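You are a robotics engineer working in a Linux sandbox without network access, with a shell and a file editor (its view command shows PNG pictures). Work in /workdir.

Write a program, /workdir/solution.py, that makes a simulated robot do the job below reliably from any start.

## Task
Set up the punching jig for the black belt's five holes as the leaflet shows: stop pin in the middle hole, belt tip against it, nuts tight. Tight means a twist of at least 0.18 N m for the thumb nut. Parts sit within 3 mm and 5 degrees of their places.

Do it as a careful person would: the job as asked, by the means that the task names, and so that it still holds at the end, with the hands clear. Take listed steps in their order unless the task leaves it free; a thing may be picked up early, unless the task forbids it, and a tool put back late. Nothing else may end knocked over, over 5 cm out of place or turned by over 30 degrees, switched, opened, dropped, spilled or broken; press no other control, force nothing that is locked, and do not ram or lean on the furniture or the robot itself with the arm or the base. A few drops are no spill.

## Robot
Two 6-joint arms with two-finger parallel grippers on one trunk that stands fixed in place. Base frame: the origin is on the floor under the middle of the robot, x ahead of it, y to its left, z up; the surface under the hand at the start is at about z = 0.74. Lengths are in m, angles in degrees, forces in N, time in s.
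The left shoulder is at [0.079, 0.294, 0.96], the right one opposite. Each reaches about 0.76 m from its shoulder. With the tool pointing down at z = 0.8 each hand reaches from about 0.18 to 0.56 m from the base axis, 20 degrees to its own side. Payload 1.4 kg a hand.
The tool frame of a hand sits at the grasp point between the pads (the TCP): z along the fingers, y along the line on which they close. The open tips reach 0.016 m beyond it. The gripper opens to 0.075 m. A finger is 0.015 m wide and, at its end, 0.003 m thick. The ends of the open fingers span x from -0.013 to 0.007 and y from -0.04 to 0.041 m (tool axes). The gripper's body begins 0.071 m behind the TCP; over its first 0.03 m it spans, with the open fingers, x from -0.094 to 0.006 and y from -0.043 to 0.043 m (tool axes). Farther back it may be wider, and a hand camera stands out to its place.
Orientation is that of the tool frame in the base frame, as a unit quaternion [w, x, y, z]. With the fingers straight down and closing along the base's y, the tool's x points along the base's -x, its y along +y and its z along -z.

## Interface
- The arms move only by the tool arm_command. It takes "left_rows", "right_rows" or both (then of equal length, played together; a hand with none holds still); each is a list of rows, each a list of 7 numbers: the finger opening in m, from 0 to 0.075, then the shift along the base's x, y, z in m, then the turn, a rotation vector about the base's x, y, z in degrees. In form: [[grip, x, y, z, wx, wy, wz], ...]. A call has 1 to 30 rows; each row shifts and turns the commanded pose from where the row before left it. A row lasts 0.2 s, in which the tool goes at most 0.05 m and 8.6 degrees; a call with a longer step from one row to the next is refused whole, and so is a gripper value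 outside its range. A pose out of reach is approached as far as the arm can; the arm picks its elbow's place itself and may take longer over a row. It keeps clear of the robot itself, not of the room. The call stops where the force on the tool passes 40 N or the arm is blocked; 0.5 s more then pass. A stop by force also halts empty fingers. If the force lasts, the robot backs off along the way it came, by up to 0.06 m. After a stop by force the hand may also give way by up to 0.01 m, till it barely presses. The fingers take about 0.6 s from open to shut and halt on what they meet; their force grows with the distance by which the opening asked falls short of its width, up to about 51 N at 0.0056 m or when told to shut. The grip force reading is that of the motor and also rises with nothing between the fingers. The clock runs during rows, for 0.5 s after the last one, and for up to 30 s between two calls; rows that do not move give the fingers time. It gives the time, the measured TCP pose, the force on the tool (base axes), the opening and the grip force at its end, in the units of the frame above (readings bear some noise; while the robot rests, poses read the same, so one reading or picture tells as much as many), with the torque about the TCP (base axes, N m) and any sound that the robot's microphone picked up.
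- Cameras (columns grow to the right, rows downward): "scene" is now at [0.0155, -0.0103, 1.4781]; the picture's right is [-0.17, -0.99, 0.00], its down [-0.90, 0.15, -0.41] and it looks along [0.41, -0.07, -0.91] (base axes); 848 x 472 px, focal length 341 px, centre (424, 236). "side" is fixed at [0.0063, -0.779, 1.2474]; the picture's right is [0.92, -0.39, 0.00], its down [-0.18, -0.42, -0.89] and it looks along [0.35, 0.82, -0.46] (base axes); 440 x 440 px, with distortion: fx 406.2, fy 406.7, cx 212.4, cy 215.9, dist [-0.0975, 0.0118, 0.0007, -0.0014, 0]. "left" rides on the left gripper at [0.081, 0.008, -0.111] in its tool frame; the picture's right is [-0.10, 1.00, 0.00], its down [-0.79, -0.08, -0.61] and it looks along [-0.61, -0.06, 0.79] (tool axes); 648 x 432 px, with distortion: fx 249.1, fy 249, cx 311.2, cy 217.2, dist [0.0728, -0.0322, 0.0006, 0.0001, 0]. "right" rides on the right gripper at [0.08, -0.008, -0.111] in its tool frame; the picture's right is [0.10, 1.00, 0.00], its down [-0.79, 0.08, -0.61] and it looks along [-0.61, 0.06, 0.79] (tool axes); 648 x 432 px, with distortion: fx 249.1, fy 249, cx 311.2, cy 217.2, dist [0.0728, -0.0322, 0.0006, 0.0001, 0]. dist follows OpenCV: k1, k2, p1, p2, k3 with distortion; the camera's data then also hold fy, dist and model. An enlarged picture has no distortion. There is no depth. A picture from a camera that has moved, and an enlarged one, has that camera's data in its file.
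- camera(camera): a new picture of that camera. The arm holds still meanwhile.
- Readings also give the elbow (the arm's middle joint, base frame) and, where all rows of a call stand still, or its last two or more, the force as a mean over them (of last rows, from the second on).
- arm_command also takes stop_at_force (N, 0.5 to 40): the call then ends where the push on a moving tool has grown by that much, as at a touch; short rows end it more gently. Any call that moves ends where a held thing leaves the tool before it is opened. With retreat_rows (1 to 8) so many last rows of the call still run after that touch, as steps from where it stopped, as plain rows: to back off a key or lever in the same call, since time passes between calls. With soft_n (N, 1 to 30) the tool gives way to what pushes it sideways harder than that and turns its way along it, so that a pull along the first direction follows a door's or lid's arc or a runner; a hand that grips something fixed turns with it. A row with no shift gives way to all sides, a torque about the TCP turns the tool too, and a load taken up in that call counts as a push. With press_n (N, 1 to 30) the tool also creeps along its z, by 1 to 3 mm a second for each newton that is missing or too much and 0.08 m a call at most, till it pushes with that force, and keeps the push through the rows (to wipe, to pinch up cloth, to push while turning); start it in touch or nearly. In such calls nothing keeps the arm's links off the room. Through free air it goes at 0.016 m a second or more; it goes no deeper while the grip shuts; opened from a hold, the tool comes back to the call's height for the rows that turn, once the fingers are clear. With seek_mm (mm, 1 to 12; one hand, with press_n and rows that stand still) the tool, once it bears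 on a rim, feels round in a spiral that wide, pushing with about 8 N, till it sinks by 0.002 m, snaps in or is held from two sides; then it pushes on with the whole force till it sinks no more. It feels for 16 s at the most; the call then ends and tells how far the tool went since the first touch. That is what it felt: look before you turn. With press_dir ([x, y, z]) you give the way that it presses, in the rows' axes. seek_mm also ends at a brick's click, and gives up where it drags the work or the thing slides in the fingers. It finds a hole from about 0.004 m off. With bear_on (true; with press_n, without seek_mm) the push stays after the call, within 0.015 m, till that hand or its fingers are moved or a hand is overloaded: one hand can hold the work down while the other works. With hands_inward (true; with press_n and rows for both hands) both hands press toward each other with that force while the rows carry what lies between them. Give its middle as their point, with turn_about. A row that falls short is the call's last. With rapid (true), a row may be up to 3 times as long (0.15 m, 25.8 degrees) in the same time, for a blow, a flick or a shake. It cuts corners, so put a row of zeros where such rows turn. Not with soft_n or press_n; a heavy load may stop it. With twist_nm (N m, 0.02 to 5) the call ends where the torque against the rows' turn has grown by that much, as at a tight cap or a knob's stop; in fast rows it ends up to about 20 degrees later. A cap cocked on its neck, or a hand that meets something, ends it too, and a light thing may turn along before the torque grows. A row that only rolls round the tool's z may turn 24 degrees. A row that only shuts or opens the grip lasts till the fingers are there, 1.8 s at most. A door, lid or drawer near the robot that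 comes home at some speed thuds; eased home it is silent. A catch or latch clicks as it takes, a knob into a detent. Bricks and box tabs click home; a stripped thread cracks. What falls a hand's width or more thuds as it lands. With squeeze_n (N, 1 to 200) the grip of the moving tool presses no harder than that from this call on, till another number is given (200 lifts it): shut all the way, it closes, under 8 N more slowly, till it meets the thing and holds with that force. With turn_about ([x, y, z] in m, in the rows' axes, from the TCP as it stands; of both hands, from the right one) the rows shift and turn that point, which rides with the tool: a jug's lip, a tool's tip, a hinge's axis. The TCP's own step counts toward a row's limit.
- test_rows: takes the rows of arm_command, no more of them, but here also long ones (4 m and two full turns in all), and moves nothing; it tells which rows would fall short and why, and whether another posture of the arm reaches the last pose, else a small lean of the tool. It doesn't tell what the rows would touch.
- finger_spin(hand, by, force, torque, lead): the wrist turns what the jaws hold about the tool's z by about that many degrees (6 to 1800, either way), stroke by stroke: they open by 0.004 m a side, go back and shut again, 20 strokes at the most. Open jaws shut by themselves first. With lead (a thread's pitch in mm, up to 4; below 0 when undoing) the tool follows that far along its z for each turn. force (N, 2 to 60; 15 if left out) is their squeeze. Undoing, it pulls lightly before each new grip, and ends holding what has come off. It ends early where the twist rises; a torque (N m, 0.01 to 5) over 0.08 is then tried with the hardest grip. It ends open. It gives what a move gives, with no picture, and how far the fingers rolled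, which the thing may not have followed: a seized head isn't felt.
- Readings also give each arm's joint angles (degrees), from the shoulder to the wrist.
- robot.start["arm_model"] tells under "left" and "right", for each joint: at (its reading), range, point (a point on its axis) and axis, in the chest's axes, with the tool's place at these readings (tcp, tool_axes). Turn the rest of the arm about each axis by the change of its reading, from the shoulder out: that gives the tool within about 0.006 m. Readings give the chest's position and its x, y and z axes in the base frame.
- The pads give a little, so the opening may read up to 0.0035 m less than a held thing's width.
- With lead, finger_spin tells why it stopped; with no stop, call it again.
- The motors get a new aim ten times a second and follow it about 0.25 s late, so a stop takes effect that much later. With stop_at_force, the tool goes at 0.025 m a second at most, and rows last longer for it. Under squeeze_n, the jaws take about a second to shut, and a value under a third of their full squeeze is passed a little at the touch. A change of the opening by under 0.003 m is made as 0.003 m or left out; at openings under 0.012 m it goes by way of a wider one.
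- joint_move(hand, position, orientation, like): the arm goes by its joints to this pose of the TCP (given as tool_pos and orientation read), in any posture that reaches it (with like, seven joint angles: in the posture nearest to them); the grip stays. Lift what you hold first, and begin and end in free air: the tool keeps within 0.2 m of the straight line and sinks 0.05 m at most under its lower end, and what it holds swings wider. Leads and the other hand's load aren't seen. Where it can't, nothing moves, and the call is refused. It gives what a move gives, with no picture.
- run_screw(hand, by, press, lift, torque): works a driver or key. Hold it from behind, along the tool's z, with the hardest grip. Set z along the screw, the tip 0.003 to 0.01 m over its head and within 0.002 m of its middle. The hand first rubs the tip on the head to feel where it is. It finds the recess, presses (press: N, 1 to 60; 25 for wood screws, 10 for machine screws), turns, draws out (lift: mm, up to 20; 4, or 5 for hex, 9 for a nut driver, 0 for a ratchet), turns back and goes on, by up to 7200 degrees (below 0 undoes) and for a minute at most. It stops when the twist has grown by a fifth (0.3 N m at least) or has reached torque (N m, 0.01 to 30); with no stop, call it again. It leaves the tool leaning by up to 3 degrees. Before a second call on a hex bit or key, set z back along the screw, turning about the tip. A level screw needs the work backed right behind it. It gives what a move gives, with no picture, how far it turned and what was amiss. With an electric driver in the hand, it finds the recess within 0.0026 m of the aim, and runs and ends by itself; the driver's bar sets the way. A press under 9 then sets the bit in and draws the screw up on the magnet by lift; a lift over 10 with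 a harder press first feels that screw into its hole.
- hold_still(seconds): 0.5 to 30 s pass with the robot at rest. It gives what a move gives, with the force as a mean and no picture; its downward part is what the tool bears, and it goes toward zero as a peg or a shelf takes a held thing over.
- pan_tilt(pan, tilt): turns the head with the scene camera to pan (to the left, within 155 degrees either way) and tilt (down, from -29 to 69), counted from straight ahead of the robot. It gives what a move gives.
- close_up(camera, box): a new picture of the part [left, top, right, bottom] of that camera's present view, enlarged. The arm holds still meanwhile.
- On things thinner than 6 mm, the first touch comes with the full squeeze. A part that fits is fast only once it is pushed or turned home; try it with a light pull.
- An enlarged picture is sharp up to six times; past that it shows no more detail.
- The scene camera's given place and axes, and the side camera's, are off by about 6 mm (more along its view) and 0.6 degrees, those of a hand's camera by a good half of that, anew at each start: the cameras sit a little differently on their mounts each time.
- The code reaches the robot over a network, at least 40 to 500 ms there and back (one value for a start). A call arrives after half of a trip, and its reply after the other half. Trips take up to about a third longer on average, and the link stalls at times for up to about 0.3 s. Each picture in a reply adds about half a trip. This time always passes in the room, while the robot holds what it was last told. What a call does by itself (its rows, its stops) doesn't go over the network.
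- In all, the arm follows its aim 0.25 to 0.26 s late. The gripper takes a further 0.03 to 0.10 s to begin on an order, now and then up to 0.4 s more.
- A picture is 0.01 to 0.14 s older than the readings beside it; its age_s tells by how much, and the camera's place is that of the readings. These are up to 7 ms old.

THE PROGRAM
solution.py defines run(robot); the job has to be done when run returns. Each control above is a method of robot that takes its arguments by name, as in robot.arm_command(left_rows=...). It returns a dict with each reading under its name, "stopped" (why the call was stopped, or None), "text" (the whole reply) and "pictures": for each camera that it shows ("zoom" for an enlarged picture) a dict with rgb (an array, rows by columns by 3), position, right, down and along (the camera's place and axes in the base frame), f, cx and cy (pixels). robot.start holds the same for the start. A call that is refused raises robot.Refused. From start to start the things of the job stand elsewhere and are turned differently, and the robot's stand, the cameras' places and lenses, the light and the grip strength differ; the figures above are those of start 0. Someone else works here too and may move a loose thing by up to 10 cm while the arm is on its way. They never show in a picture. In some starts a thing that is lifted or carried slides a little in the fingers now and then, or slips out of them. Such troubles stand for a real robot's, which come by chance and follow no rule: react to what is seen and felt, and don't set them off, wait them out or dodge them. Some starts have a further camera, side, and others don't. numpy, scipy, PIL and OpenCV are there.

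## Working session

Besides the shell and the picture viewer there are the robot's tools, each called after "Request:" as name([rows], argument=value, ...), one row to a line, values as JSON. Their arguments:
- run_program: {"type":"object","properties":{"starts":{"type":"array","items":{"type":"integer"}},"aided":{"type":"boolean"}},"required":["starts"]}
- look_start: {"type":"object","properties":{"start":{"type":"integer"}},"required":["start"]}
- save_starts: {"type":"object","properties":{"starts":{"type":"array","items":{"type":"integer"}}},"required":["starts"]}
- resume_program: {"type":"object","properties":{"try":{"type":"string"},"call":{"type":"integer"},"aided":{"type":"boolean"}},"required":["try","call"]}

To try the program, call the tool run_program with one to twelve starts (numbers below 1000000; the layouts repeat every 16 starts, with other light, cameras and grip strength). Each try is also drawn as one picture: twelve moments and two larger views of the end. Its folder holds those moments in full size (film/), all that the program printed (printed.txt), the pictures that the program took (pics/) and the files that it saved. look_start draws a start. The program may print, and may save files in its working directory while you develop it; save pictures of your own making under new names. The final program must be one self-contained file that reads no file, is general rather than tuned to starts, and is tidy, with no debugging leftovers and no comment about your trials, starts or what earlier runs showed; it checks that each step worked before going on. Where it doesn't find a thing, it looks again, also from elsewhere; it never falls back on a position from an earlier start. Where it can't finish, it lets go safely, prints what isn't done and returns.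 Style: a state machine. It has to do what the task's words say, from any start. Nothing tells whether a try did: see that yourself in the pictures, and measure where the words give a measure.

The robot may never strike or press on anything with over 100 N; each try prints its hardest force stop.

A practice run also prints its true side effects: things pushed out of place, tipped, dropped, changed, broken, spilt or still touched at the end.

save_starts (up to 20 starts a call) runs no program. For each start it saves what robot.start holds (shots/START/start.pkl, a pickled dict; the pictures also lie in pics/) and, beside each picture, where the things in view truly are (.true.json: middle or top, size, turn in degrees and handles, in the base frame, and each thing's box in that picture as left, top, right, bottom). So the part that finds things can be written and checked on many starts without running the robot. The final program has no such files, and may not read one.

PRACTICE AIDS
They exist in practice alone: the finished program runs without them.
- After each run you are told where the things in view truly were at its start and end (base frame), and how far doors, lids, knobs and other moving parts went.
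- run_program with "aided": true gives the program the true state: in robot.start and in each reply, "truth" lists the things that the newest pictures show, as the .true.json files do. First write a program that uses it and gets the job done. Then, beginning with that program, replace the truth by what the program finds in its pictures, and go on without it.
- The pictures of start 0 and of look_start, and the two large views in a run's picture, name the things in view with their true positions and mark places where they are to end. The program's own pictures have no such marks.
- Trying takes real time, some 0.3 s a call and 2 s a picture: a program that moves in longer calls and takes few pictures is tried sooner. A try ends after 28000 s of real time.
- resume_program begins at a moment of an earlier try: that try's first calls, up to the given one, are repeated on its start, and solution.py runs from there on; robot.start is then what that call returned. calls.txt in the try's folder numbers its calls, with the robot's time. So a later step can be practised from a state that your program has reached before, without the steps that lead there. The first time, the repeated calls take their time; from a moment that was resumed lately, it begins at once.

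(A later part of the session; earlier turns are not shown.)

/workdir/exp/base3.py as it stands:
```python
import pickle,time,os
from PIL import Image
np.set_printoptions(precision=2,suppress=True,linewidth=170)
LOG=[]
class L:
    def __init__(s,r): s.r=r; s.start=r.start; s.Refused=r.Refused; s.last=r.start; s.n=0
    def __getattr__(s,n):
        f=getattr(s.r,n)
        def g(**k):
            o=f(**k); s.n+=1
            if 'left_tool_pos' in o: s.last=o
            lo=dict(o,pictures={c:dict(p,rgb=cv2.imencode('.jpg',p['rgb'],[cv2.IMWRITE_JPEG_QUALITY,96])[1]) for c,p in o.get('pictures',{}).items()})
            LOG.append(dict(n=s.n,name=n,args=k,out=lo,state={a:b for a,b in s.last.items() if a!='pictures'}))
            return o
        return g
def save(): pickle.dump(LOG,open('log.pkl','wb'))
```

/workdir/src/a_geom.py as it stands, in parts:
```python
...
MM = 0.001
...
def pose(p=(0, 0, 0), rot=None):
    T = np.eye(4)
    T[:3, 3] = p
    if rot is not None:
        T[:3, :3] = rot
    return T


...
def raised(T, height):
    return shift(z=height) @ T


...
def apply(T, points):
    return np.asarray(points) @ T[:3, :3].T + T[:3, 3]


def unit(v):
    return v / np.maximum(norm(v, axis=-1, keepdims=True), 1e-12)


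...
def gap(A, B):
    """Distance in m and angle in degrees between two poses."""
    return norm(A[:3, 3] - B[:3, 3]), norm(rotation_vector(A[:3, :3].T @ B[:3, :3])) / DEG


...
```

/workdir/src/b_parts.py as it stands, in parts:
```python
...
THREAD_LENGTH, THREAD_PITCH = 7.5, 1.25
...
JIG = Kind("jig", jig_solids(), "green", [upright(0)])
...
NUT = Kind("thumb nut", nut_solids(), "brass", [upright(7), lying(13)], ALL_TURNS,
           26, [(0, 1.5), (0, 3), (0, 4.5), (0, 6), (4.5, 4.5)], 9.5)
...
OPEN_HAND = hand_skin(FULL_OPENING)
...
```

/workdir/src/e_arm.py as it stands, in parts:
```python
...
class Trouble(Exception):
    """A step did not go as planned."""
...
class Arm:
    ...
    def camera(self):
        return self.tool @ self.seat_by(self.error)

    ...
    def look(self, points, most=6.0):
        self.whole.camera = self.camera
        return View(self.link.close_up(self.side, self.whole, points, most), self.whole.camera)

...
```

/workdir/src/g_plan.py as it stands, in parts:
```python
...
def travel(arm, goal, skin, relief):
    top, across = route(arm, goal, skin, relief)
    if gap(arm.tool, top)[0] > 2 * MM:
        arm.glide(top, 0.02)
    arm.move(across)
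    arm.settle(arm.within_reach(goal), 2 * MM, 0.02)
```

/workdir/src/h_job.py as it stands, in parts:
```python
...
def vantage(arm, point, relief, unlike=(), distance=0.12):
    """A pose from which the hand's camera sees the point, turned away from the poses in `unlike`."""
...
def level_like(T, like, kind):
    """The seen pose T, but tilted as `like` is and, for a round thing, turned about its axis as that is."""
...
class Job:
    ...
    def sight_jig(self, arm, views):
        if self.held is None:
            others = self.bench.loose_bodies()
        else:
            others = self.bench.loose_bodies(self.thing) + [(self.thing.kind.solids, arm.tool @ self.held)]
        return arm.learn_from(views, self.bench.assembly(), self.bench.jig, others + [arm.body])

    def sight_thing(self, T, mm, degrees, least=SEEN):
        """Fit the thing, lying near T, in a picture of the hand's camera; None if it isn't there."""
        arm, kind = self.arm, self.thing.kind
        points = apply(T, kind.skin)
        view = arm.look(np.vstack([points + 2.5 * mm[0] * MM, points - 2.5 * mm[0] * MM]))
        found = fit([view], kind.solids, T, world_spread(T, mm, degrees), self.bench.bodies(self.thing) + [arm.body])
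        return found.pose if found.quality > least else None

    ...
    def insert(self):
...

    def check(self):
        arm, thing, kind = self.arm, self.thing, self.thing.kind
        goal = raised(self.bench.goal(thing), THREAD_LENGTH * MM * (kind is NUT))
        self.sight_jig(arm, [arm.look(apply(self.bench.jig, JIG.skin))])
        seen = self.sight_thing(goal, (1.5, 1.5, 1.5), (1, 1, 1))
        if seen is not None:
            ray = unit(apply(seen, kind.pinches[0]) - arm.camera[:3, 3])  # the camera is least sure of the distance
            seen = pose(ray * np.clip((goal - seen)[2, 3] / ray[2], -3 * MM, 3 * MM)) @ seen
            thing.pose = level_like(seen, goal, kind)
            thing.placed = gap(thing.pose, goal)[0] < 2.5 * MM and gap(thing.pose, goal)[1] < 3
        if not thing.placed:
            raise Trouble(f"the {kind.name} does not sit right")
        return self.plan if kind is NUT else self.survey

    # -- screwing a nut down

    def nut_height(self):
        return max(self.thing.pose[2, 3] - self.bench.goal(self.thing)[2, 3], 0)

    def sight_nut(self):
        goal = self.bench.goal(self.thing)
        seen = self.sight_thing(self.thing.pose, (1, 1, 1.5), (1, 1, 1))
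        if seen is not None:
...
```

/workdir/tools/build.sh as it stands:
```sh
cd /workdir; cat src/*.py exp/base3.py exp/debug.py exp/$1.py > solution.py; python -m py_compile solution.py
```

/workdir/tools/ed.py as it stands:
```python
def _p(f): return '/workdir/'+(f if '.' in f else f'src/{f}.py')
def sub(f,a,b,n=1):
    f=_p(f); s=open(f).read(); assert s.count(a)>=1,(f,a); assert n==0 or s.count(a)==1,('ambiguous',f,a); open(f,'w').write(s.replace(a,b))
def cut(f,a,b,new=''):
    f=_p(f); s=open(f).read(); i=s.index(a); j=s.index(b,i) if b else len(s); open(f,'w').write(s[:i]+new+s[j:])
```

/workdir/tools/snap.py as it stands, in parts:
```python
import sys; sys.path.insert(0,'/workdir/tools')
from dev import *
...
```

View /tmp/m.png

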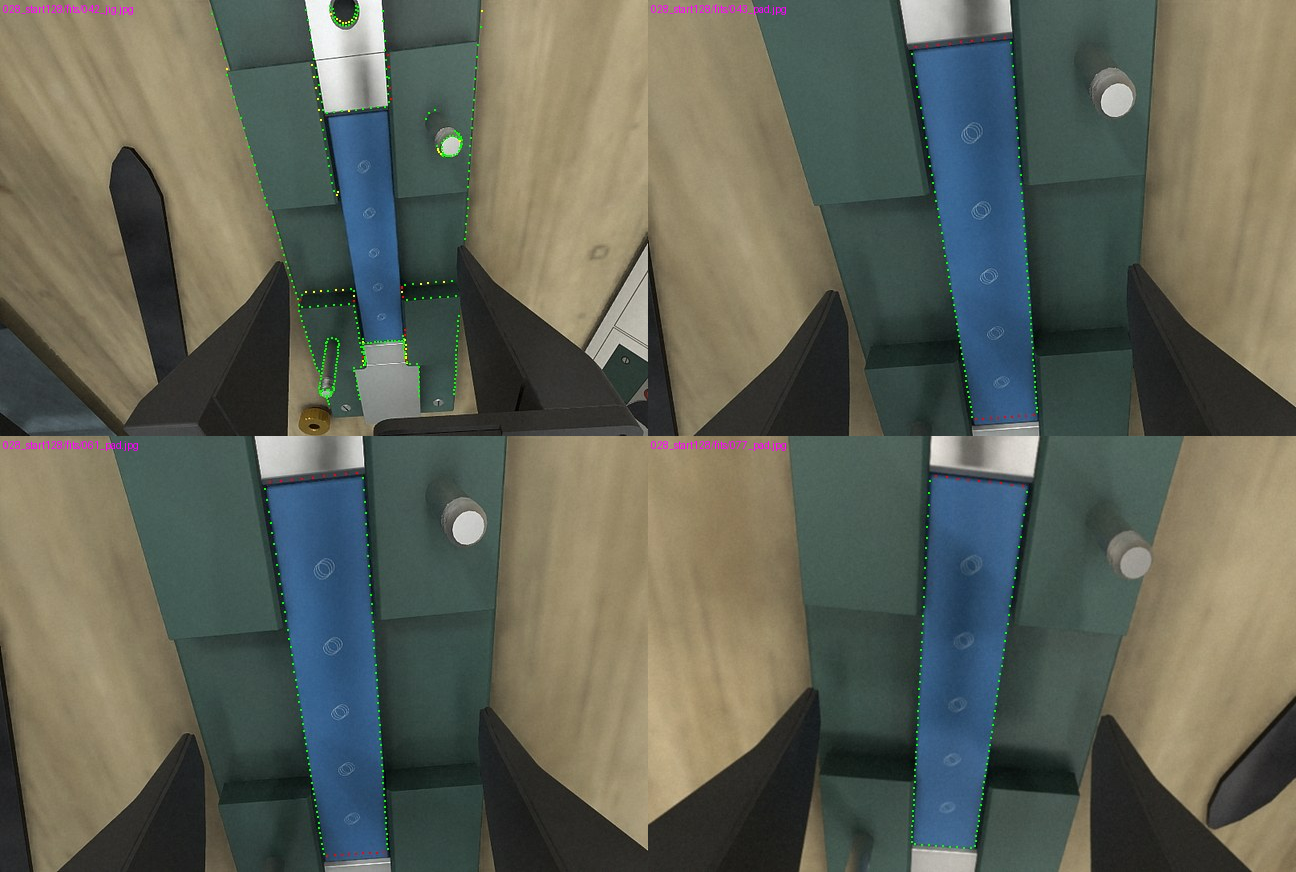

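```bash
cd /workdir && cat > /tmp/e3.py <<'E'
import sys; sys.path.insert(0,'/workdir/tools')
from ed import *
cut('h_job','    def check(self):','    # -- screwing a nut down','''    def sits_right(self, goal):
        arm, thing, kind = self.arm, self.thing, self.thing.kind
        self.sight_jig(arm, [arm.look(apply(self.bench.jig, JIG.skin))])
        seen = self.sight_thing(goal, (1.5, 1.5, 1.5), (1, 1, 1))
        if seen is None:
            return False
        ray = unit(apply(seen, kind.pinches[0]) - arm.camera[:3, 3])  # the camera is least sure of the distance
        seen = pose(ray * np.clip((goal - seen)[2, 3] / ray[2], -3 * MM, 3 * MM)) @ seen
        thing.pose = level_like(seen, goal, kind)
        return gap(thing.pose, goal)[0] < 2.5 * MM and gap(thing.pose, goal)[1] < 3

    def check(self):
        """Look at the thing in its place, if need be also from another side."""
        arm, thing = self.arm, self.thing
        goal = raised(self.bench.goal(thing), THREAD_LENGTH * MM * (thing.kind is NUT))
        if not self.sits_right(goal):
            relief = self.bench.relief()
            travel(arm, vantage(arm, apply(goal, thing.kind.pinches[0]), relief, [arm.tool], 0.08), OPEN_HAND, relief)
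            if not self.sits_right(goal):
                raise Trouble(f"the {thing.kind.name} does not sit right")
        thing.placed = True
        return self.plan if thing.kind is NUT else self.survey

''')
E
python /tmp/e3.py; cat runs/028_start130/printed.txt; grep -n -E "==|TROUBLE|plan |grip" runs/028_start130/debug.txt | grep -B7 -A3 TROUBLE | cut -c1-190 | head -90
```

```text
carry: the left arm was stopped: stopped in row 10 (left hand): the held thing left the tool; the commanded pose is now the measured one
grasp: the right arm was stopped: stopped in row 6 (right hand): the held thing left the tool; the commanded pose is now the measured one
carry: the right arm was stopped: stopped in row 4 (right hand): the held thing left the tool; the commanded pose is now the measured one
approach: the thumb nut is not where it was
approach: the thumb nut is not where it was
203:206 == survey belt t=320
206:211 == plan belt t=327
207:213    plan left tilt 30 pinch [ 0.  0. -3.] open 0.038 final True [-28.  20. 139.  22. -30. -92.] [-52.  67.  47.  41. -18. -34.]
208:213 == approach guide t=327
214:220 == grasp guide t=344
224:230    grip 0.024 50.4 None Tz -0.02
225:230 == carry guide t=355
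226:232    TROUBLE the left arm was stopped: stopped in row 10 (left hand): the held thing left the tool; the commanded pose is now the measured one
227:232 == recover guide t=360
228:235 == survey guide t=365
241:245 == plan guide t=377
242:247    plan right tilt 10 pinch [0. 0. 3.] open 0.038 final True [45. 46. 88. 42. -3. 17.] [ 22.  30. 110.  36.   9.  68.]
243:247 == approach guide t=377
249:258 == grasp guide t=404
259:268    TROUBLE the right arm was stopped: stopped in row 6 (right hand): the held thing left the tool; the commanded pose is now the measured one
260:268 == recover guide t=416
261:271 == survey guide t=421
266:278 == plan guide t=432
--
454:474 == survey thumb nut t=840
457:480 == plan thumb nut t=853
458:482    plan right tilt -0 pinch [0.  0.  1.5] open 0.04 final True [-26.  32. 119.  29.  -0.  26.] [  4.  23. 117.  40.  -0. -64.]
459:482 == approach thumb nut t=853
465:490 == grasp thumb nut t=869
472:497    grip 0.0246 50.3 None Tz -0.04
473:497 == carry thumb nut t=877
474:498    TROUBLE the right arm was stopped: stopped in row 4 (right hand): the held thing left the tool; the commanded pose is now the measured one
475:498 == recover thumb nut t=879
476:501 == survey thumb nut t=884
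487:510 == plan thumb nut t=889
488:512    plan right tilt -0 pinch [0.  0.  1.5] open 0.04 final True [-21.  29. 124.  27.  -0.  21.] [  4.  23. 117.  40.  -0. -64.]
489:512 == approach thumb nut t=889
492:515    TROUBLE the thumb nut is not where it was
493:515 == recover thumb nut t=902
494:518 == survey thumb nut t=908
499:525 == plan thumb nut t=913
500:527    plan right tilt -0 pinch [0.  0.  1.5] open 0.04 final True [-19.  28. 125.  27.  -0.  34.] [  4.  23. 117.  40.  -0. -64.]
501:527 == approach thumb nut t=913
504:530    TROUBLE the thumb nut is not where it was
505:530 == recover thumb nut t=924
506:533 == survey thumb nut t=930
516:543 == plan thumb nut t=935
```

```bash
cd /workdir
sh tools/build.sh full; cat exp/full.py; cat tools/sum.py
```

```text
def run(robot):
    try: Job(L(robot)).run()
    finally: finish_debug()
import sys,glob,re
for f in sorted(glob.glob(f'/workdir/runs/{sys.argv[1]}_*/debug.txt')):
    L=open(f).read().split('\n'); print(f.split('/')[-2],L[-2].split()[0],'calls',[l for l in L if ' t=' in l][-1].split()[-1])
    last=''
    for l in L:
        if '==' in l and 'recover' not in l: last=l.split('==')[1].split(' t=')[0]
        if 'TROUBLE' in l: print('    ',l.split()[0],last,':',l.split('TROUBLE')[1][:100])
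        m=re.search(r'H (\w+) q(0\.\d+)',l)
        if m and float(m[2])<0.55 and 'scout' not in last and len(sys.argv)>2: print('       low',last,l[:40])
```

Request:
run_program(starts=[160,161,163,164,166,167,168,170,171,173,175,180])

```text
start 160: the program ran to its end; ended at 1589 s after 954 calls; force stops 0; side effects: none; picture: runs/032_start160/film.png
truly, at the start (base frame, m): punching pad middle [0.464, 0.278, 0.745], turned 129.0 degrees; stop pin middle [0.425, -0.262, 0.754], turned 14.0 degrees; pointed belt blank middle [0.243, -0.081, 0.77], turned -108.0 degrees; punch guide middle [0.267, 0.252, 0.754], turned -64.0 degrees; drive punch middle [0.47, -0.233, 0.782], turned -90.0 degrees; drive punch middle [0.47, -0.269, 0.782], turned -90.0 degrees; drive punch middle [0.47, -0.305, 0.782], turned -90.0 degrees; drive punch middle [0.47, -0.341, 0.782], turned -90.0 degrees; drive punch middle [0.47, -0.377, 0.782], turned -90.0 degrees; striking bar middle [0.493, 0.168, 0.749], turned 179.0 degrees; thumb nut middle [0.329, -0.185, 0.747], turned -115.0 degrees; thumb nut middle [0.264, -0.359, 0.747], turned -118.0 degrees; brass buckle prong middle [0.282, -0.554, 0.751], turned to -0.0 degrees (shut 0.0, open 75.0); brass buckle middle [0.287, -0.598, 0.744], turned -84.0 degrees; belt keeper middle [0.405, -0.57, 0.747], turned -75.0 degrees; leather washer middle [0.36, 0.433, 0.745], turned -90.0 degrees
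truly, at the end (base frame, m): punching pad middle [0.395, -0.02, 0.755], turned 90.0 degrees; stop pin middle [0.395, 0.094, 0.765], turned -15.0 degrees; pointed belt blank middle [0.395, -0.04, 0.79], turned -90.0 degrees; punch guide middle [0.395, -0.02, 0.778], turned -90.0 degrees; drive punch middle [0.395, 0.025, 0.799], turned 120.0 degrees; drive punch middle [0.395, 0.002, 0.799], turned 120.0 degrees; drive punch middle [0.395, -0.019, 0.799], turned -90.0 degrees; drive punch middle [0.395, -0.041, 0.799], turned 120.0 degrees; drive punch middle [0.395, -0.063, 0.799], turned 105.0 degrees; striking bar middle [0.395, -0.019, 0.837], turned 90.0 degrees; thumb nut middle [0.364, -0.08, 0.799], turned 160.0 degrees; thumb nut middle [0.426, 0.04, 0.799], turned 63.0 degrees; brass buckle prong middle [0.282, -0.554, 0.751], turned to -0.0 degrees (shut 0.0, open 75.0); leather washer middle [0.285, 0.561, 0.745], turned -90.0 degrees; leather washer middle [0.285, 0.497, 0.745], turned -90.0 degrees; brass buckle middle [0.287, -0.598, 0.744], turned -84.0 degrees
truly, parts that move: brass buckle prong turns from 0 (shut) to 75 (open) degrees: -0 at the start, -0 to -0 on the way, -0 at the end

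start 161: the program ran to its end; ended at 1642 s after 954 calls; force stops 0; side effects: none; picture: runs/032_start161/film.png
truly, at the start (base frame, m): punching pad middle [0.584, 0.36, 0.745], turned 162.0 degrees; stop pin middle [0.381, -0.285, 0.748], turned 100.0 degrees; pointed belt blank middle [0.312, -0.048, 0.77], turned -71.0 degrees; punch guide middle [0.291, 0.204, 0.754], turned 70.0 degrees; drive punch middle [0.52, -0.233, 0.782], turned -90.0 degrees; drive punch middle [0.52, -0.269, 0.782], turned -90.0 degrees; drive punch middle [0.52, -0.305, 0.782], turned -90.0 degrees; drive punch middle [0.52, -0.341, 0.782], turned -90.0 degrees; drive punch middle [0.52, -0.377, 0.782], turned -90.0 degrees; striking bar middle [0.508, 0.242, 0.749], turned 180.0 degrees; thumb nut middle [0.348, -0.248, 0.747], turned 101.0 degrees; thumb nut middle [0.284, -0.227, 0.747], turned -111.0 degrees; brass buckle prong middle [0.332, -0.554, 0.751], turned to -0.0 degrees (shut 0.0, open 75.0); brass buckle middle [0.337, -0.598, 0.744], turned -84.0 degrees; leather washer middle [0.335, 0.433, 0.745], turned -90.0 degrees; leather washer middle [0.41, 0.433, 0.745], turned -90.0 degrees
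truly, at the end (base frame, m): punching pad middle [0.445, -0.02, 0.755], turned 90.0 degrees; stop pin middle [0.445, 0.094, 0.765], turned -101.0 degrees; pointed belt blank middle [0.445, -0.04, 0.79], turned -90.0 degrees; punch guide middle [0.445, -0.019, 0.778], turned -90.0 degrees; drive punch middle [0.445, 0.025, 0.799], turned 105.0 degrees; drive punch middle [0.445, 0.003, 0.799], turned 105.0 degrees; drive punch middle [0.445, -0.019, 0.799], turned 106.0 degrees; drive punch middle [0.445, -0.041, 0.799], turned 105.0 degrees; drive punch middle [0.445, -0.063, 0.799], turned 106.0 degrees; striking bar middle [0.445, -0.02, 0.837], turned 90.0 degrees; thumb nut middle [0.414, -0.08, 0.799], turned 32.0 degrees; thumb nut middle [0.476, 0.04, 0.799], turned 161.0 degrees; brass buckle prong middle [0.332, -0.554, 0.751], turned to -0.0 degrees (shut 0.0, open 75.0); leather washer middle [0.335, 0.561, 0.745], turned -90.0 degrees; brass buckle middle [0.337, -0.598, 0.744], turned -84.0 degrees; leather washer middle [0.335, 0.497, 0.745], turned -90.0 degrees
truly, parts that move: brass buckle prong turns from 0 (shut) to 75 (open) degrees: -0 at the start, -0 to -0 on the way, -0 at the end

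start 163: the program ran to its end; ended at 1578 s after 1014 calls; force stops 0; side effects: none; picture: runs/032_start163/film.png
truly, at the start (base frame, m): punching pad middle [0.473, 0.151, 0.745], turned 93.0 degrees; stop pin middle [0.542, -0.257, 0.754], turned 89.0 degrees; pointed belt blank middle [0.297, -0.201, 0.77], turned -89.0 degrees; punch guide middle [0.3, 0.127, 0.754], turned -125.0 degrees; drive punch middle [0.52, -0.333, 0.782], turned -90.0 degrees; drive punch middle [0.52, -0.369, 0.782], turned -90.0 degrees; drive punch middle [0.52, -0.405, 0.782], turned -90.0 degrees; drive punch middle [0.52, -0.441, 0.782], turned -90.0 degrees; drive punch middle [0.52, -0.477, 0.782], turned -90.0 degrees; striking bar middle [0.56, 0.059, 0.749], turned 61.0 degrees; thumb nut middle [0.354, -0.192, 0.747], turned 102.0 degrees; thumb nut middle [0.34, -0.411, 0.747], turned 119.0 degrees; brass buckle prong middle [0.332, -0.654, 0.751], turned to -0.0 degrees (shut 0.0, open 75.0); leather washer middle [0.335, 0.333, 0.745], turned -90.0 degrees; brass buckle middle [0.337, -0.698, 0.744], turned -84.0 degrees; leather washer middle [0.41, 0.333, 0.745], turned -90.0 degrees
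truly, at the end (base frame, m): punching pad middle [0.445, -0.12, 0.755], turned 90.0 degrees; stop pin middle [0.445, -0.006, 0.765], turned -49.0 degrees; pointed belt blank middle [0.445, -0.14, 0.79], turned -90.0 degrees; punch guide middle [0.445, -0.12, 0.778], turned -90.0 degrees; drive punch middle [0.446, -0.076, 0.799], turned 104.0 degrees; drive punch middle [0.446, -0.098, 0.799], turned 104.0 degrees; drive punch middle [0.446, -0.12, 0.799], turned 104.0 degrees; drive punch middle [0.445, -0.142, 0.799], turned -60.0 degrees; drive punch middle [0.445, -0.164, 0.799], turned -59.0 degrees; striking bar middle [0.446, -0.121, 0.837], turned -90.0 degrees; thumb nut middle [0.476, -0.06, 0.799], turned -93.0 degrees; thumb nut middle [0.414, -0.18, 0.799], turned 33.0 degrees; brass buckle prong middle [0.332, -0.654, 0.751], turned to -0.0 degrees (shut 0.0, open 75.0); leather washer middle [0.335, 0.525, 0.745], turned -90.0 degrees; leather washer middle [0.335, 0.461, 0.745], turned -90.0 degrees; brass buckle middle [0.337, -0.698, 0.744], turned -84.0 degrees
truly, parts that move: brass buckle prong turns from 0 (shut) to 75 (open) degrees: -0 at the start, -0 to -0 on the way, -0 at the end
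carry: the right arm was stopped: stopped in row 3 (right hand): the held thing left the tool; the commanded pose is now the measured one

start 164: the program ran to its end; ended at 2001 s after 1061 calls; force stops 0; side effects: none; picture: runs/032_start164/film.png
truly, at the start (base frame, m): punching pad middle [0.453, 0.325, 0.745], turned -168.0 degrees; stop pin middle [0.323, -0.096, 0.754], turned -23.0 degrees; pointed belt blank middle [0.254, 0.01, 0.77], turned -96.0 degrees; punch guide middle [0.317, 0.251, 0.754], turned -83.0 degrees; drive punch middle [0.47, -0.233, 0.782], turned -90.0 degrees; drive punch middle [0.47, -0.269, 0.782], turned -90.0 degrees; drive punch middle [0.47, -0.305, 0.782], turned -90.0 degrees; drive punch middle [0.47, -0.341, 0.782], turned -90.0 degrees; drive punch middle [0.47, -0.377, 0.782], turned -90.0 degrees; striking bar middle [0.507, 0.087, 0.749], turned 71.0 degrees; thumb nut middle [0.179, -0.148, 0.747], turned 133.0 degrees; thumb nut middle [0.373, -0.341, 0.747], turned -81.0 degrees; leather washer middle [0.285, 0.433, 0.745], turned -90.0 degrees; leather washer middle [0.36, 0.433, 0.745], turned -90.0 degrees; brass pommel middle [0.435, 0.433, 0.749], turned -90.0 degrees; leather washer middle [0.285, 0.497, 0.745], turned -90.0 degrees
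truly, at the end (base frame, m): punching pad middle [0.395, -0.021, 0.755], turned 90.0 degrees; stop pin middle [0.395, 0.094, 0.765], turned -128.0 degrees; pointed belt blank middle [0.395, -0.04, 0.79], turned -90.0 degrees; punch guide middle [0.395, -0.02, 0.778], turned 90.0 degrees; drive punch middle [0.395, 0.024, 0.799], turned 120.0 degrees; drive punch middle [0.395, 0.002, 0.799], turned 120.0 degrees; drive punch middle [0.395, -0.02, 0.799], turned 125.0 degrees; drive punch middle [0.395, -0.042, 0.799], turned 120.0 degrees; drive punch middle [0.395, -0.064, 0.799], turned 105.0 degrees; striking bar middle [0.396, -0.02, 0.837], turned -90.0 degrees; thumb nut middle [0.364, -0.08, 0.799], turned -101.0 degrees; thumb nut middle [0.426, 0.04, 0.799], turned -49.0 degrees; brass buckle prong middle [0.282, -0.554, 0.751], turned to -0.0 degrees (shut 0.0, open 75.0); brass buckle middle [0.287, -0.598, 0.744], turned -84.0 degrees; leather washer middle [0.285, 0.561, 0.745], turned -90.0 degrees; leather washer middle [0.285, 0.497, 0.745], turned -90.0 degrees
truly, parts that move: brass buckle prong turns from 0 (shut) to 75 (open) degrees: -0 at the start, -0 to -0 on the way, -0 at the end
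insert: the belt does not go down into its place

start 166: the program ran to its end; ended at 1890 s after 1012 calls; force stops 0; side effects: none; picture: runs/032_start166/film.png
truly, at the start (base frame, m): punching pad middle [0.529, 0.256, 0.745], turned 159.0 degrees; stop pin middle [0.539, -0.197, 0.754], turned 135.0 degrees; pointed belt blank middle [0.252, -0.105, 0.77], turned 91.0 degrees; punch guide middle [0.297, 0.203, 0.754], turned 122.0 degrees; drive punch middle [0.47, -0.283, 0.782], turned -90.0 degrees; drive punch middle [0.47, -0.319, 0.782], turned -90.0 degrees; drive punch middle [0.47, -0.355, 0.782], turned -90.0 degrees; drive punch middle [0.47, -0.391, 0.782], turned -90.0 degrees; drive punch middle [0.47, -0.427, 0.782], turned -90.0 degrees; striking bar middle [0.455, 0.143, 0.749], turned 135.0 degrees; thumb nut middle [0.27, -0.314, 0.747], turned 129.0 degrees; thumb nut middle [0.362, -0.445, 0.747], turned -104.0 degrees; brass buckle prong middle [0.282, -0.604, 0.751], turned to -0.0 degrees (shut 0.0, open 75.0); brass buckle middle [0.287, -0.648, 0.744], turned -84.0 degrees; belt keeper middle [0.405, -0.62, 0.747], turned -75.0 degrees; leather washer middle [0.285, 0.383, 0.745], turned -90.0 degrees
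truly, at the end (base frame, m): punching pad middle [0.396, -0.07, 0.755], turned 90.0 degrees; stop pin middle [0.395, 0.044, 0.765], turned -11.0 degrees; pointed belt blank middle [0.395, -0.09, 0.79], turned -90.0 degrees; punch guide middle [0.395, -0.07, 0.778], turned -90.0 degrees; drive punch middle [0.395, -0.026, 0.799], turned 120.0 degrees; drive punch middle [0.395, -0.048, 0.799], turned 120.0 degrees; drive punch middle [0.395, -0.069, 0.799], turned 105.0 degrees; drive punch middle [0.395, -0.092, 0.799], turned 105.0 degrees; drive punch middle [0.395, -0.114, 0.799], turned -41.0 degrees; striking bar middle [0.395, -0.069, 0.837], turned 90.0 degrees; thumb nut middle [0.426, -0.01, 0.799], turned 24.0 degrees; thumb nut middle [0.364, -0.13, 0.799], turned 139.0 degrees; brass buckle prong middle [0.282, -0.604, 0.751], turned to -0.0 degrees (shut 0.0, open 75.0); leather washer middle [0.285, 0.511, 0.745], turned -90.0 degrees; leather washer middle [0.285, 0.575, 0.745], turned -90.0 degrees; brass buckle middle [0.287, -0.648, 0.744], turned -84.0 degrees
truly, parts that move: brass buckle prong turns from 0 (shut) to 75 (open) degrees: -0 at the start, -0 to -0 on the way, -0 at the end
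approach: the guide is not where it was
grasp: the right arm was stopped: stopped in row 6 (right hand): the held thing left the tool; the commanded pose is now the measured one

start 167: the program ran to its end; ended at 1839 s after 1032 calls; force stops 0; side effects: none; picture: runs/032_start167/film.png
truly, at the start (base frame, m): punching pad middle [0.466, 0.227, 0.745], turned 22.0 degrees; stop pin middle [0.377, -0.163, 0.748], turned -177.0 degrees; pointed belt blank middle [0.25, 0.007, 0.77], turned -95.0 degrees; punch guide middle [0.259, 0.293, 0.754], turned -72.0 degrees; drive punch middle [0.47, -0.183, 0.782], turned -90.0 degrees; drive punch middle [0.47, -0.219, 0.782], turned -90.0 degrees; drive punch middle [0.47, -0.255, 0.782], turned -90.0 degrees; drive punch middle [0.47, -0.291, 0.782], turned -90.0 degrees; drive punch middle [0.47, -0.327, 0.782], turned -90.0 degrees; striking bar middle [0.52, 0.388, 0.749], turned 40.0 degrees; thumb nut middle [0.293, -0.182, 0.747], turned 180.0 degrees; thumb nut middle [0.356, -0.314, 0.747], turned -175.0 degrees; brass buckle prong middle [0.282, -0.504, 0.751], turned to -0.0 degrees (shut 0.0, open 75.0); brass buckle middle [0.287, -0.548, 0.744], turned -84.0 degrees; belt keeper middle [0.405, -0.52, 0.747], turned -75.0 degrees; leather washer middle [0.36, 0.483, 0.745], turned -90.0 degrees
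truly, at the end (base frame, m): punching pad middle [0.396, 0.03, 0.755], turned -90.0 degrees; stop pin middle [0.395, 0.144, 0.765], turned 171.0 degrees; pointed belt blank middle [0.395, 0.01, 0.79], turned -90.0 degrees; punch guide middle [0.394, 0.03, 0.778], turned -90.0 degrees; drive punch middle [0.394, 0.074, 0.799], turned 120.0 degrees; drive punch middle [0.394, 0.052, 0.799], turned 120.0 degrees; drive punch middle [0.394, 0.03, 0.799], turned 120.0 degrees; drive punch middle [0.394, 0.008, 0.799], turned -90.0 degrees; drive punch middle [0.394, -0.014, 0.799], turned 120.0 degrees; striking bar middle [0.394, 0.03, 0.837], turned -90.0 degrees; thumb nut middle [0.364, -0.03, 0.799], turned 125.0 degrees; thumb nut middle [0.426, 0.09, 0.799], turned -157.0 degrees; brass buckle prong middle [0.282, -0.504, 0.751], turned to -0.0 degrees (shut 0.0, open 75.0); leather washer middle [0.285, 0.547, 0.745], turned -90.0 degrees; brass buckle middle [0.287, -0.548, 0.744], turned -84.0 degrees; leather washer middle [0.285, 0.611, 0.745], turned -90.0 degrees
truly, parts that move: brass buckle prong turns from 0 (shut) to 75 (open) degrees: -0 at the start, -0 to -0 on the way, -0 at the end
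approach: the guide is not where it was

start 168: the program ran to its end; ended at 1579 s after 1012 calls; force stops 0; side effects: none; picture: runs/032_start168/film.png
truly, at the start (base frame, m): punching pad middle [0.56, 0.069, 0.745], turned -90.0 degrees; stop pin middle [0.418, -0.22, 0.754], turned 76.0 degrees; pointed belt blank middle [0.269, -0.053, 0.77], turned -112.0 degrees; punch guide middle [0.388, 0.226, 0.754], turned -91.0 degrees; drive punch middle [0.52, -0.233, 0.782], turned -90.0 degrees; drive punch middle [0.52, -0.269, 0.782], turned -90.0 degrees; drive punch middle [0.52, -0.305, 0.782], turned -90.0 degrees; drive punch middle [0.52, -0.341, 0.782], turned -90.0 degrees; drive punch middle [0.52, -0.377, 0.782], turned -90.0 degrees; striking bar middle [0.576, 0.319, 0.749], turned 56.0 degrees; thumb nut middle [0.393, -0.339, 0.747], turned -40.0 degrees; thumb nut middle [0.323, -0.283, 0.747], turned -72.0 degrees; leather washer middle [0.335, 0.433, 0.745], turned -90.0 degrees; leather washer middle [0.41, 0.433, 0.745], turned -90.0 degrees; brass pommel middle [0.485, 0.433, 0.749], turned -90.0 degrees; leather washer middle [0.335, 0.497, 0.745], turned -90.0 degrees
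truly, at the end (base frame, m): punching pad middle [0.445, -0.02, 0.755], turned -90.0 degrees; stop pin middle [0.445, 0.094, 0.765], turned 1.0 degrees; pointed belt blank middle [0.445, -0.04, 0.79], turned -90.0 degrees; punch guide middle [0.445, -0.02, 0.778], turned -90.0 degrees; drive punch middle [0.445, 0.024, 0.799], turned -30.0 degrees; drive punch middle [0.445, 0.002, 0.799], turned 120.0 degrees; drive punch middle [0.445, -0.02, 0.799], turned 120.0 degrees; drive punch middle [0.445, -0.042, 0.799], turned 120.0 degrees; drive punch middle [0.445, -0.064, 0.799], turned 120.0 degrees; striking bar middle [0.445, -0.02, 0.837], turned -90.0 degrees; thumb nut middle [0.414, -0.08, 0.799], turned -96.0 degrees; thumb nut middle [0.476, 0.04, 0.799], turned -72.0 degrees; brass buckle prong middle [0.332, -0.554, 0.751], turned to -0.0 degrees (shut 0.0, open 75.0); brass buckle middle [0.337, -0.598, 0.744], turned -84.0 degrees; leather washer middle [0.335, 0.561, 0.745], turned -90.0 degrees; leather washer middle [0.335, 0.497, 0.745], turned -90.0 degrees
truly, parts that move: brass buckle prong turns from 0 (shut) to 75 (open) degrees: -0 at the start, -0 to -0 on the way, -0 at the end
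approach: the thumb nut is not where it was

start 170: the program ran to its end; ended at 1416 s after 904 calls; force stops 0; side effects: none; picture: runs/032_start170/film.png
truly, at the start (base frame, m): punching pad middle [0.456, 0.126, 0.745], turned -142.0 degrees; stop pin middle [0.368, -0.416, 0.754], turned -1.0 degrees; pointed belt blank middle [0.581, -0.47, 0.77], turned 131.0 degrees; punch guide middle [0.251, -0.057, 0.754], turned -100.0 degrees; drive punch middle [0.47, -0.333, 0.782], turned -90.0 degrees; drive punch middle [0.47, -0.369, 0.782], turned -90.0 degrees; drive punch middle [0.47, -0.405, 0.782], turned -90.0 degrees; drive punch middle [0.47, -0.441, 0.782], turned -90.0 degrees; drive punch middle [0.47, -0.477, 0.782], turned -90.0 degrees; striking bar middle [0.484, 0.231, 0.749], turned -151.0 degrees; thumb nut middle [0.188, -0.232, 0.747], turned -122.0 degrees; thumb nut middle [0.374, -0.46, 0.747], turned 106.0 degrees; leather washer middle [0.285, 0.333, 0.745], turned -90.0 degrees; leather washer middle [0.36, 0.333, 0.745], turned -90.0 degrees; brass pommel middle [0.435, 0.333, 0.749], turned -90.0 degrees; leather washer middle [0.285, 0.397, 0.745], turned -90.0 degrees
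truly, at the end (base frame, m): punching pad middle [0.395, -0.121, 0.755], turned 90.0 degrees; stop pin middle [0.395, -0.006, 0.765], turned -121.0 degrees; pointed belt blank middle [0.395, -0.14, 0.79], turned -90.0 degrees; punch guide middle [0.395, -0.12, 0.778], turned -90.0 degrees; drive punch middle [0.395, -0.076, 0.799], turned 105.0 degrees; drive punch middle [0.395, -0.098, 0.799], turned 105.0 degrees; drive punch middle [0.395, -0.12, 0.799], turned 105.0 degrees; drive punch middle [0.395, -0.142, 0.799], turned -60.0 degrees; drive punch middle [0.395, -0.164, 0.799], turned -45.0 degrees; striking bar middle [0.395, -0.12, 0.837], turned 90.0 degrees; thumb nut middle [0.364, -0.18, 0.799], turned -43.0 degrees; thumb nut middle [0.426, -0.06, 0.799], turned -26.0 degrees; leather washer middle [0.285, 0.525, 0.745], turned -90.0 degrees; brass buckle prong middle [0.282, -0.654, 0.751], turned to -0.0 degrees (shut 0.0, open 75.0); leather washer middle [0.285, 0.461, 0.745], turned -90.0 degrees; brass buckle middle [0.287, -0.698, 0.744], turned -84.0 degrees
truly, parts that move: brass buckle prong turns from 0 (shut) to 75 (open) degrees: -0 at the start, -0 to -0 on the way, -0 at the end

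start 171: the program ran to its end; ended at 1672 s after 1046 calls; force stops 0; side effects: none; picture: runs/032_start171/film.png
truly, at the start (base frame, m): punching pad middle [0.538, 0.075, 0.745], turned -102.0 degrees; stop pin middle [0.469, -0.252, 0.748], turned -89.0 degrees; pointed belt blank middle [0.332, -0.029, 0.77], turned -100.0 degrees; punch guide middle [0.287, 0.197, 0.754], turned 105.0 degrees; drive punch middle [0.52, -0.233, 0.782], turned -90.0 degrees; drive punch middle [0.52, -0.269, 0.782], turned -90.0 degrees; drive punch middle [0.52, -0.305, 0.782], turned -90.0 degrees; drive punch middle [0.52, -0.341, 0.782], turned -90.0 degrees; drive punch middle [0.52, -0.377, 0.782], turned -90.0 degrees; striking bar middle [0.472, 0.266, 0.749], turned 137.0 degrees; thumb nut middle [0.364, -0.252, 0.747], turned -56.0 degrees; thumb nut middle [0.245, -0.249, 0.747], turned 77.0 degrees; brass buckle prong middle [0.332, -0.554, 0.751], turned to -0.0 degrees (shut 0.0, open 75.0); brass buckle middle [0.337, -0.598, 0.744], turned -84.0 degrees; belt keeper middle [0.455, -0.57, 0.747], turned -75.0 degrees; leather washer middle [0.335, 0.433, 0.745], turned -90.0 degrees
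truly, at the end (base frame, m): punching pad middle [0.445, -0.02, 0.755], turned 90.0 degrees; stop pin middle [0.445, 0.094, 0.765], turned -124.0 degrees; pointed belt blank middle [0.445, -0.04, 0.79], turned -90.0 degrees; punch guide middle [0.445, -0.021, 0.778], turned 90.0 degrees; drive punch middle [0.445, 0.024, 0.799], turned 120.0 degrees; drive punch middle [0.445, 0.001, 0.799], turned 120.0 degrees; drive punch middle [0.445, -0.02, 0.799], turned 105.0 degrees; drive punch middle [0.445, -0.043, 0.799], turned 120.0 degrees; drive punch middle [0.445, -0.065, 0.799], turned 105.0 degrees; striking bar middle [0.445, -0.021, 0.837], turned 90.0 degrees; thumb nut middle [0.414, -0.08, 0.799], turned -126.0 degrees; thumb nut middle [0.476, 0.04, 0.799], turned 60.0 degrees; brass buckle prong middle [0.332, -0.554, 0.751], turned to -0.0 degrees (shut 0.0, open 75.0); leather washer middle [0.335, 0.561, 0.745], turned -90.0 degrees; brass buckle middle [0.337, -0.598, 0.744], turned -84.0 degrees; leather washer middle [0.335, 0.497, 0.745], turned -90.0 degrees
truly, parts that move: brass buckle prong turns from 0 (shut) to 75 (open) degrees: -0 at the start, -0 to -0 on the way, -0 at the end

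start 173: the program ran to its end; ended at 1577 s after 993 calls; force stops 0; side effects: none; picture: runs/032_start173/film.png
truly, at the start (base frame, m): punching pad middle [0.526, 0.142, 0.745], turned -88.0 degrees; stop pin middle [0.488, -0.391, 0.754], turned 11.0 degrees; pointed belt blank middle [0.317, -0.132, 0.77], turned -106.0 degrees; punch guide middle [0.35, 0.094, 0.754], turned -93.0 degrees; drive punch middle [0.57, -0.333, 0.782], turned -90.0 degrees; drive punch middle [0.57, -0.369, 0.782], turned -90.0 degrees; drive punch middle [0.57, -0.405, 0.782], turned -90.0 degrees; drive punch middle [0.57, -0.441, 0.782], turned -90.0 degrees; drive punch middle [0.57, -0.477, 0.782], turned -90.0 degrees; striking bar middle [0.578, 0.115, 0.749], turned -91.0 degrees; thumb nut middle [0.422, -0.148, 0.747], turned -169.0 degrees; thumb nut middle [0.32, -0.433, 0.747], turned 164.0 degrees; brass buckle prong middle [0.382, -0.654, 0.751], turned to -0.0 degrees (shut 0.0, open 75.0); brass buckle middle [0.387, -0.698, 0.744], turned -84.0 degrees; leather washer middle [0.385, 0.333, 0.745], turned -90.0 degrees; belt keeper middle [0.505, -0.67, 0.747], turned -75.0 degrees
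truly, at the end (base frame, m): punching pad middle [0.495, -0.12, 0.755], turned -90.0 degrees; stop pin middle [0.495, -0.006, 0.765], turned -98.0 degrees; pointed belt blank middle [0.495, -0.14, 0.79], turned -90.0 degrees; punch guide middle [0.495, -0.12, 0.778], turned -90.0 degrees; drive punch middle [0.495, -0.076, 0.799], turned -59.0 degrees; drive punch middle [0.495, -0.098, 0.799], turned 44.0 degrees; drive punch middle [0.495, -0.12, 0.799], turned 46.0 degrees; drive punch middle [0.495, -0.142, 0.799], turned 31.0 degrees; drive punch middle [0.495, -0.164, 0.799], turned 45.0 degrees; striking bar middle [0.495, -0.119, 0.837], turned -90.0 degrees; thumb nut middle [0.526, -0.06, 0.799], turned -171.0 degrees; thumb nut middle [0.464, -0.18, 0.799], turned 81.0 degrees; leather washer middle [0.385, 0.525, 0.745], turned -90.0 degrees; brass buckle prong middle [0.382, -0.654, 0.751], turned to -0.0 degrees (shut 0.0, open 75.0); leather washer middle [0.385, 0.461, 0.745], turned -90.0 degrees; brass buckle middle [0.387, -0.698, 0.744], turned -84.0 degrees
truly, parts that move: brass buckle prong turns from 0 (shut) to 75 (open) degrees: -0 at the start, -0 to -0 on the way, -0 at the end

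start 175: the program ran to its end; ended at 2168 s after 1263 calls; force stops 0; side effects: none; picture: runs/032_start175/film.png
truly, at the start (base frame, m): punching pad middle [0.603, 0.074, 0.745], turned -65.0 degrees; stop pin middle [0.429, -0.249, 0.754], turned 14.0 degrees; pointed belt blank middle [0.319, -0.12, 0.77], turned -89.0 degrees; punch guide middle [0.361, 0.178, 0.754], turned -69.0 degrees; drive punch middle [0.57, -0.283, 0.782], turned -90.0 degrees; drive punch middle [0.57, -0.319, 0.782], turned -90.0 degrees; drive punch middle [0.57, -0.355, 0.782], turned -90.0 degrees; drive punch middle [0.57, -0.391, 0.782], turned -90.0 degrees; drive punch middle [0.57, -0.427, 0.782], turned -90.0 degrees; striking bar middle [0.61, 0.291, 0.749], turned 115.0 degrees; thumb nut middle [0.382, -0.19, 0.747], turned 37.0 degrees; thumb nut middle [0.345, -0.346, 0.747], turned 47.0 degrees; brass buckle prong middle [0.382, -0.604, 0.751], turned to -0.0 degrees (shut 0.0, open 75.0); brass buckle middle [0.387, -0.648, 0.744], turned -84.0 degrees; leather washer middle [0.385, 0.383, 0.745], turned -90.0 degrees; belt keeper middle [0.505, -0.62, 0.747], turned -75.0 degrees
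truly, at the end (base frame, m): punching pad middle [0.495, -0.071, 0.755], turned -90.0 degrees; stop pin middle [0.495, 0.044, 0.765], turned 45.0 degrees; pointed belt blank middle [0.495, -0.09, 0.79], turned -90.0 degrees; punch guide middle [0.495, -0.07, 0.778], turned -90.0 degrees; drive punch middle [0.496, -0.025, 0.799], turned 90.0 degrees; drive punch middle [0.236, -0.007, 0.745], turned 157.0 degrees; drive punch middle [0.57, -0.355, 0.782], turned -90.0 degrees; drive punch middle [0.57, -0.391, 0.782], turned -90.0 degrees; drive punch middle [0.57, -0.427, 0.782], turned -90.0 degrees; striking bar middle [0.61, 0.291, 0.749], turned 115.0 degrees; thumb nut middle [0.526, -0.01, 0.799], turned 47.0 degrees; thumb nut middle [0.464, -0.13, 0.799], turned -24.0 degrees; brass buckle prong middle [0.382, -0.604, 0.751], turned to -0.0 degrees (shut 0.0, open 75.0); leather washer middle [0.385, 0.575, 0.745], turned -90.0 degrees; leather washer middle [0.385, 0.511, 0.745], turned -90.0 degrees; brass buckle middle [0.387, -0.648, 0.744], turned -84.0 degrees
truly, parts that move: brass buckle prong turns from 0 (shut) to 75 (open) degrees: -0 at the start, -0 to -0 on the way, -0 at the end
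carry: the right arm was stopped: stopped in row 11 (right hand): the held thing left the tool; the commanded pose is now the measured one
approach: the punch is not where it was
plan: no way was found to take the punch to its place
plan: no way was found to take the punch to its place
plan: no way was found to take the punch to its place
plan: no way was found to take the punch to its place
plan: no way was found to take the punch to its place
scout: the punch is not to be seen
plan: no way was found to take the punch to its place
plan: no way was found to take the punch to its place
plan: no way was found to take the punch to its place
plan: no way was found to take the punch to its place
not done: placing the punch
not done: placing the punch
not done: placing the punch
not done: placing the punch
not done: placing the striking bar

start 180: the program ran to its end; ended at 1584 s after 928 calls; force stops 0; side effects: none; picture: runs/032_start180/film.png
truly, at the start (base frame, m): punching pad middle [0.453, 0.325, 0.745], turned -168.0 degrees; stop pin middle [0.323, -0.096, 0.754], turned -23.0 degrees; pointed belt blank middle [0.254, 0.01, 0.77], turned -96.0 degrees; punch guide middle [0.317, 0.251, 0.754], turned -83.0 degrees; drive punch middle [0.47, -0.233, 0.782], turned -90.0 degrees; drive punch middle [0.47, -0.269, 0.782], turned -90.0 degrees; drive punch middle [0.47, -0.305, 0.782], turned -90.0 degrees; drive punch middle [0.47, -0.341, 0.782], turned -90.0 degrees; drive punch middle [0.47, -0.377, 0.782], turned -90.0 degrees; striking bar middle [0.507, 0.087, 0.749], turned 71.0 degrees; thumb nut middle [0.179, -0.148, 0.747], turned 133.0 degrees; thumb nut middle [0.373, -0.341, 0.747], turned -81.0 degrees; brass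 buckle prong middle [0.282, -0.554, 0.751], turned to -0.0 degrees (shut 0.0, open 75.0); brass buckle middle [0.287, -0.598, 0.744], turned -84.0 degrees; belt keeper middle [0.405, -0.57, 0.747], turned -75.0 degrees; leather washer middle [0.36, 0.433, 0.745], turned -90.0 degrees
truly, at the end (base frame, m): 
truly, parts that move: brass buckle prong turns from 0 (shut) to 75 (open) degrees: -0 at the start, -0 to -0 on the way, -0 at the end
approach: the guide is not where it was
grasp: the right arm was stopped: stopped in row 7 (right hand): the held thing left the tool; the commanded pose is now the measured one
start_thread: the thumb nut does not catch the thread
start_thread: the thumb nut does not catch the thread
start_thread: the thumb nut does not catch the thread
start_thread: the thumb nut does not catch the thread
start_thread: the thumb nut does not catch the thread
start_thread: the thumb nut does not catch the thread
grasp: the right arm was stopped: stopped in row 7 (right hand): the held thing left the tool; the commanded pose is now the measured one
start_thread: the thumb nut does not catch the thread
start_thread: the thumb nut does not catch the thread
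not done: placing the thumb nut
not done: placing the punch
not done: placing the punch
not done: placing the punch
not done: placing the punch
not done: placing the punch
not done: placing the striking bar
```

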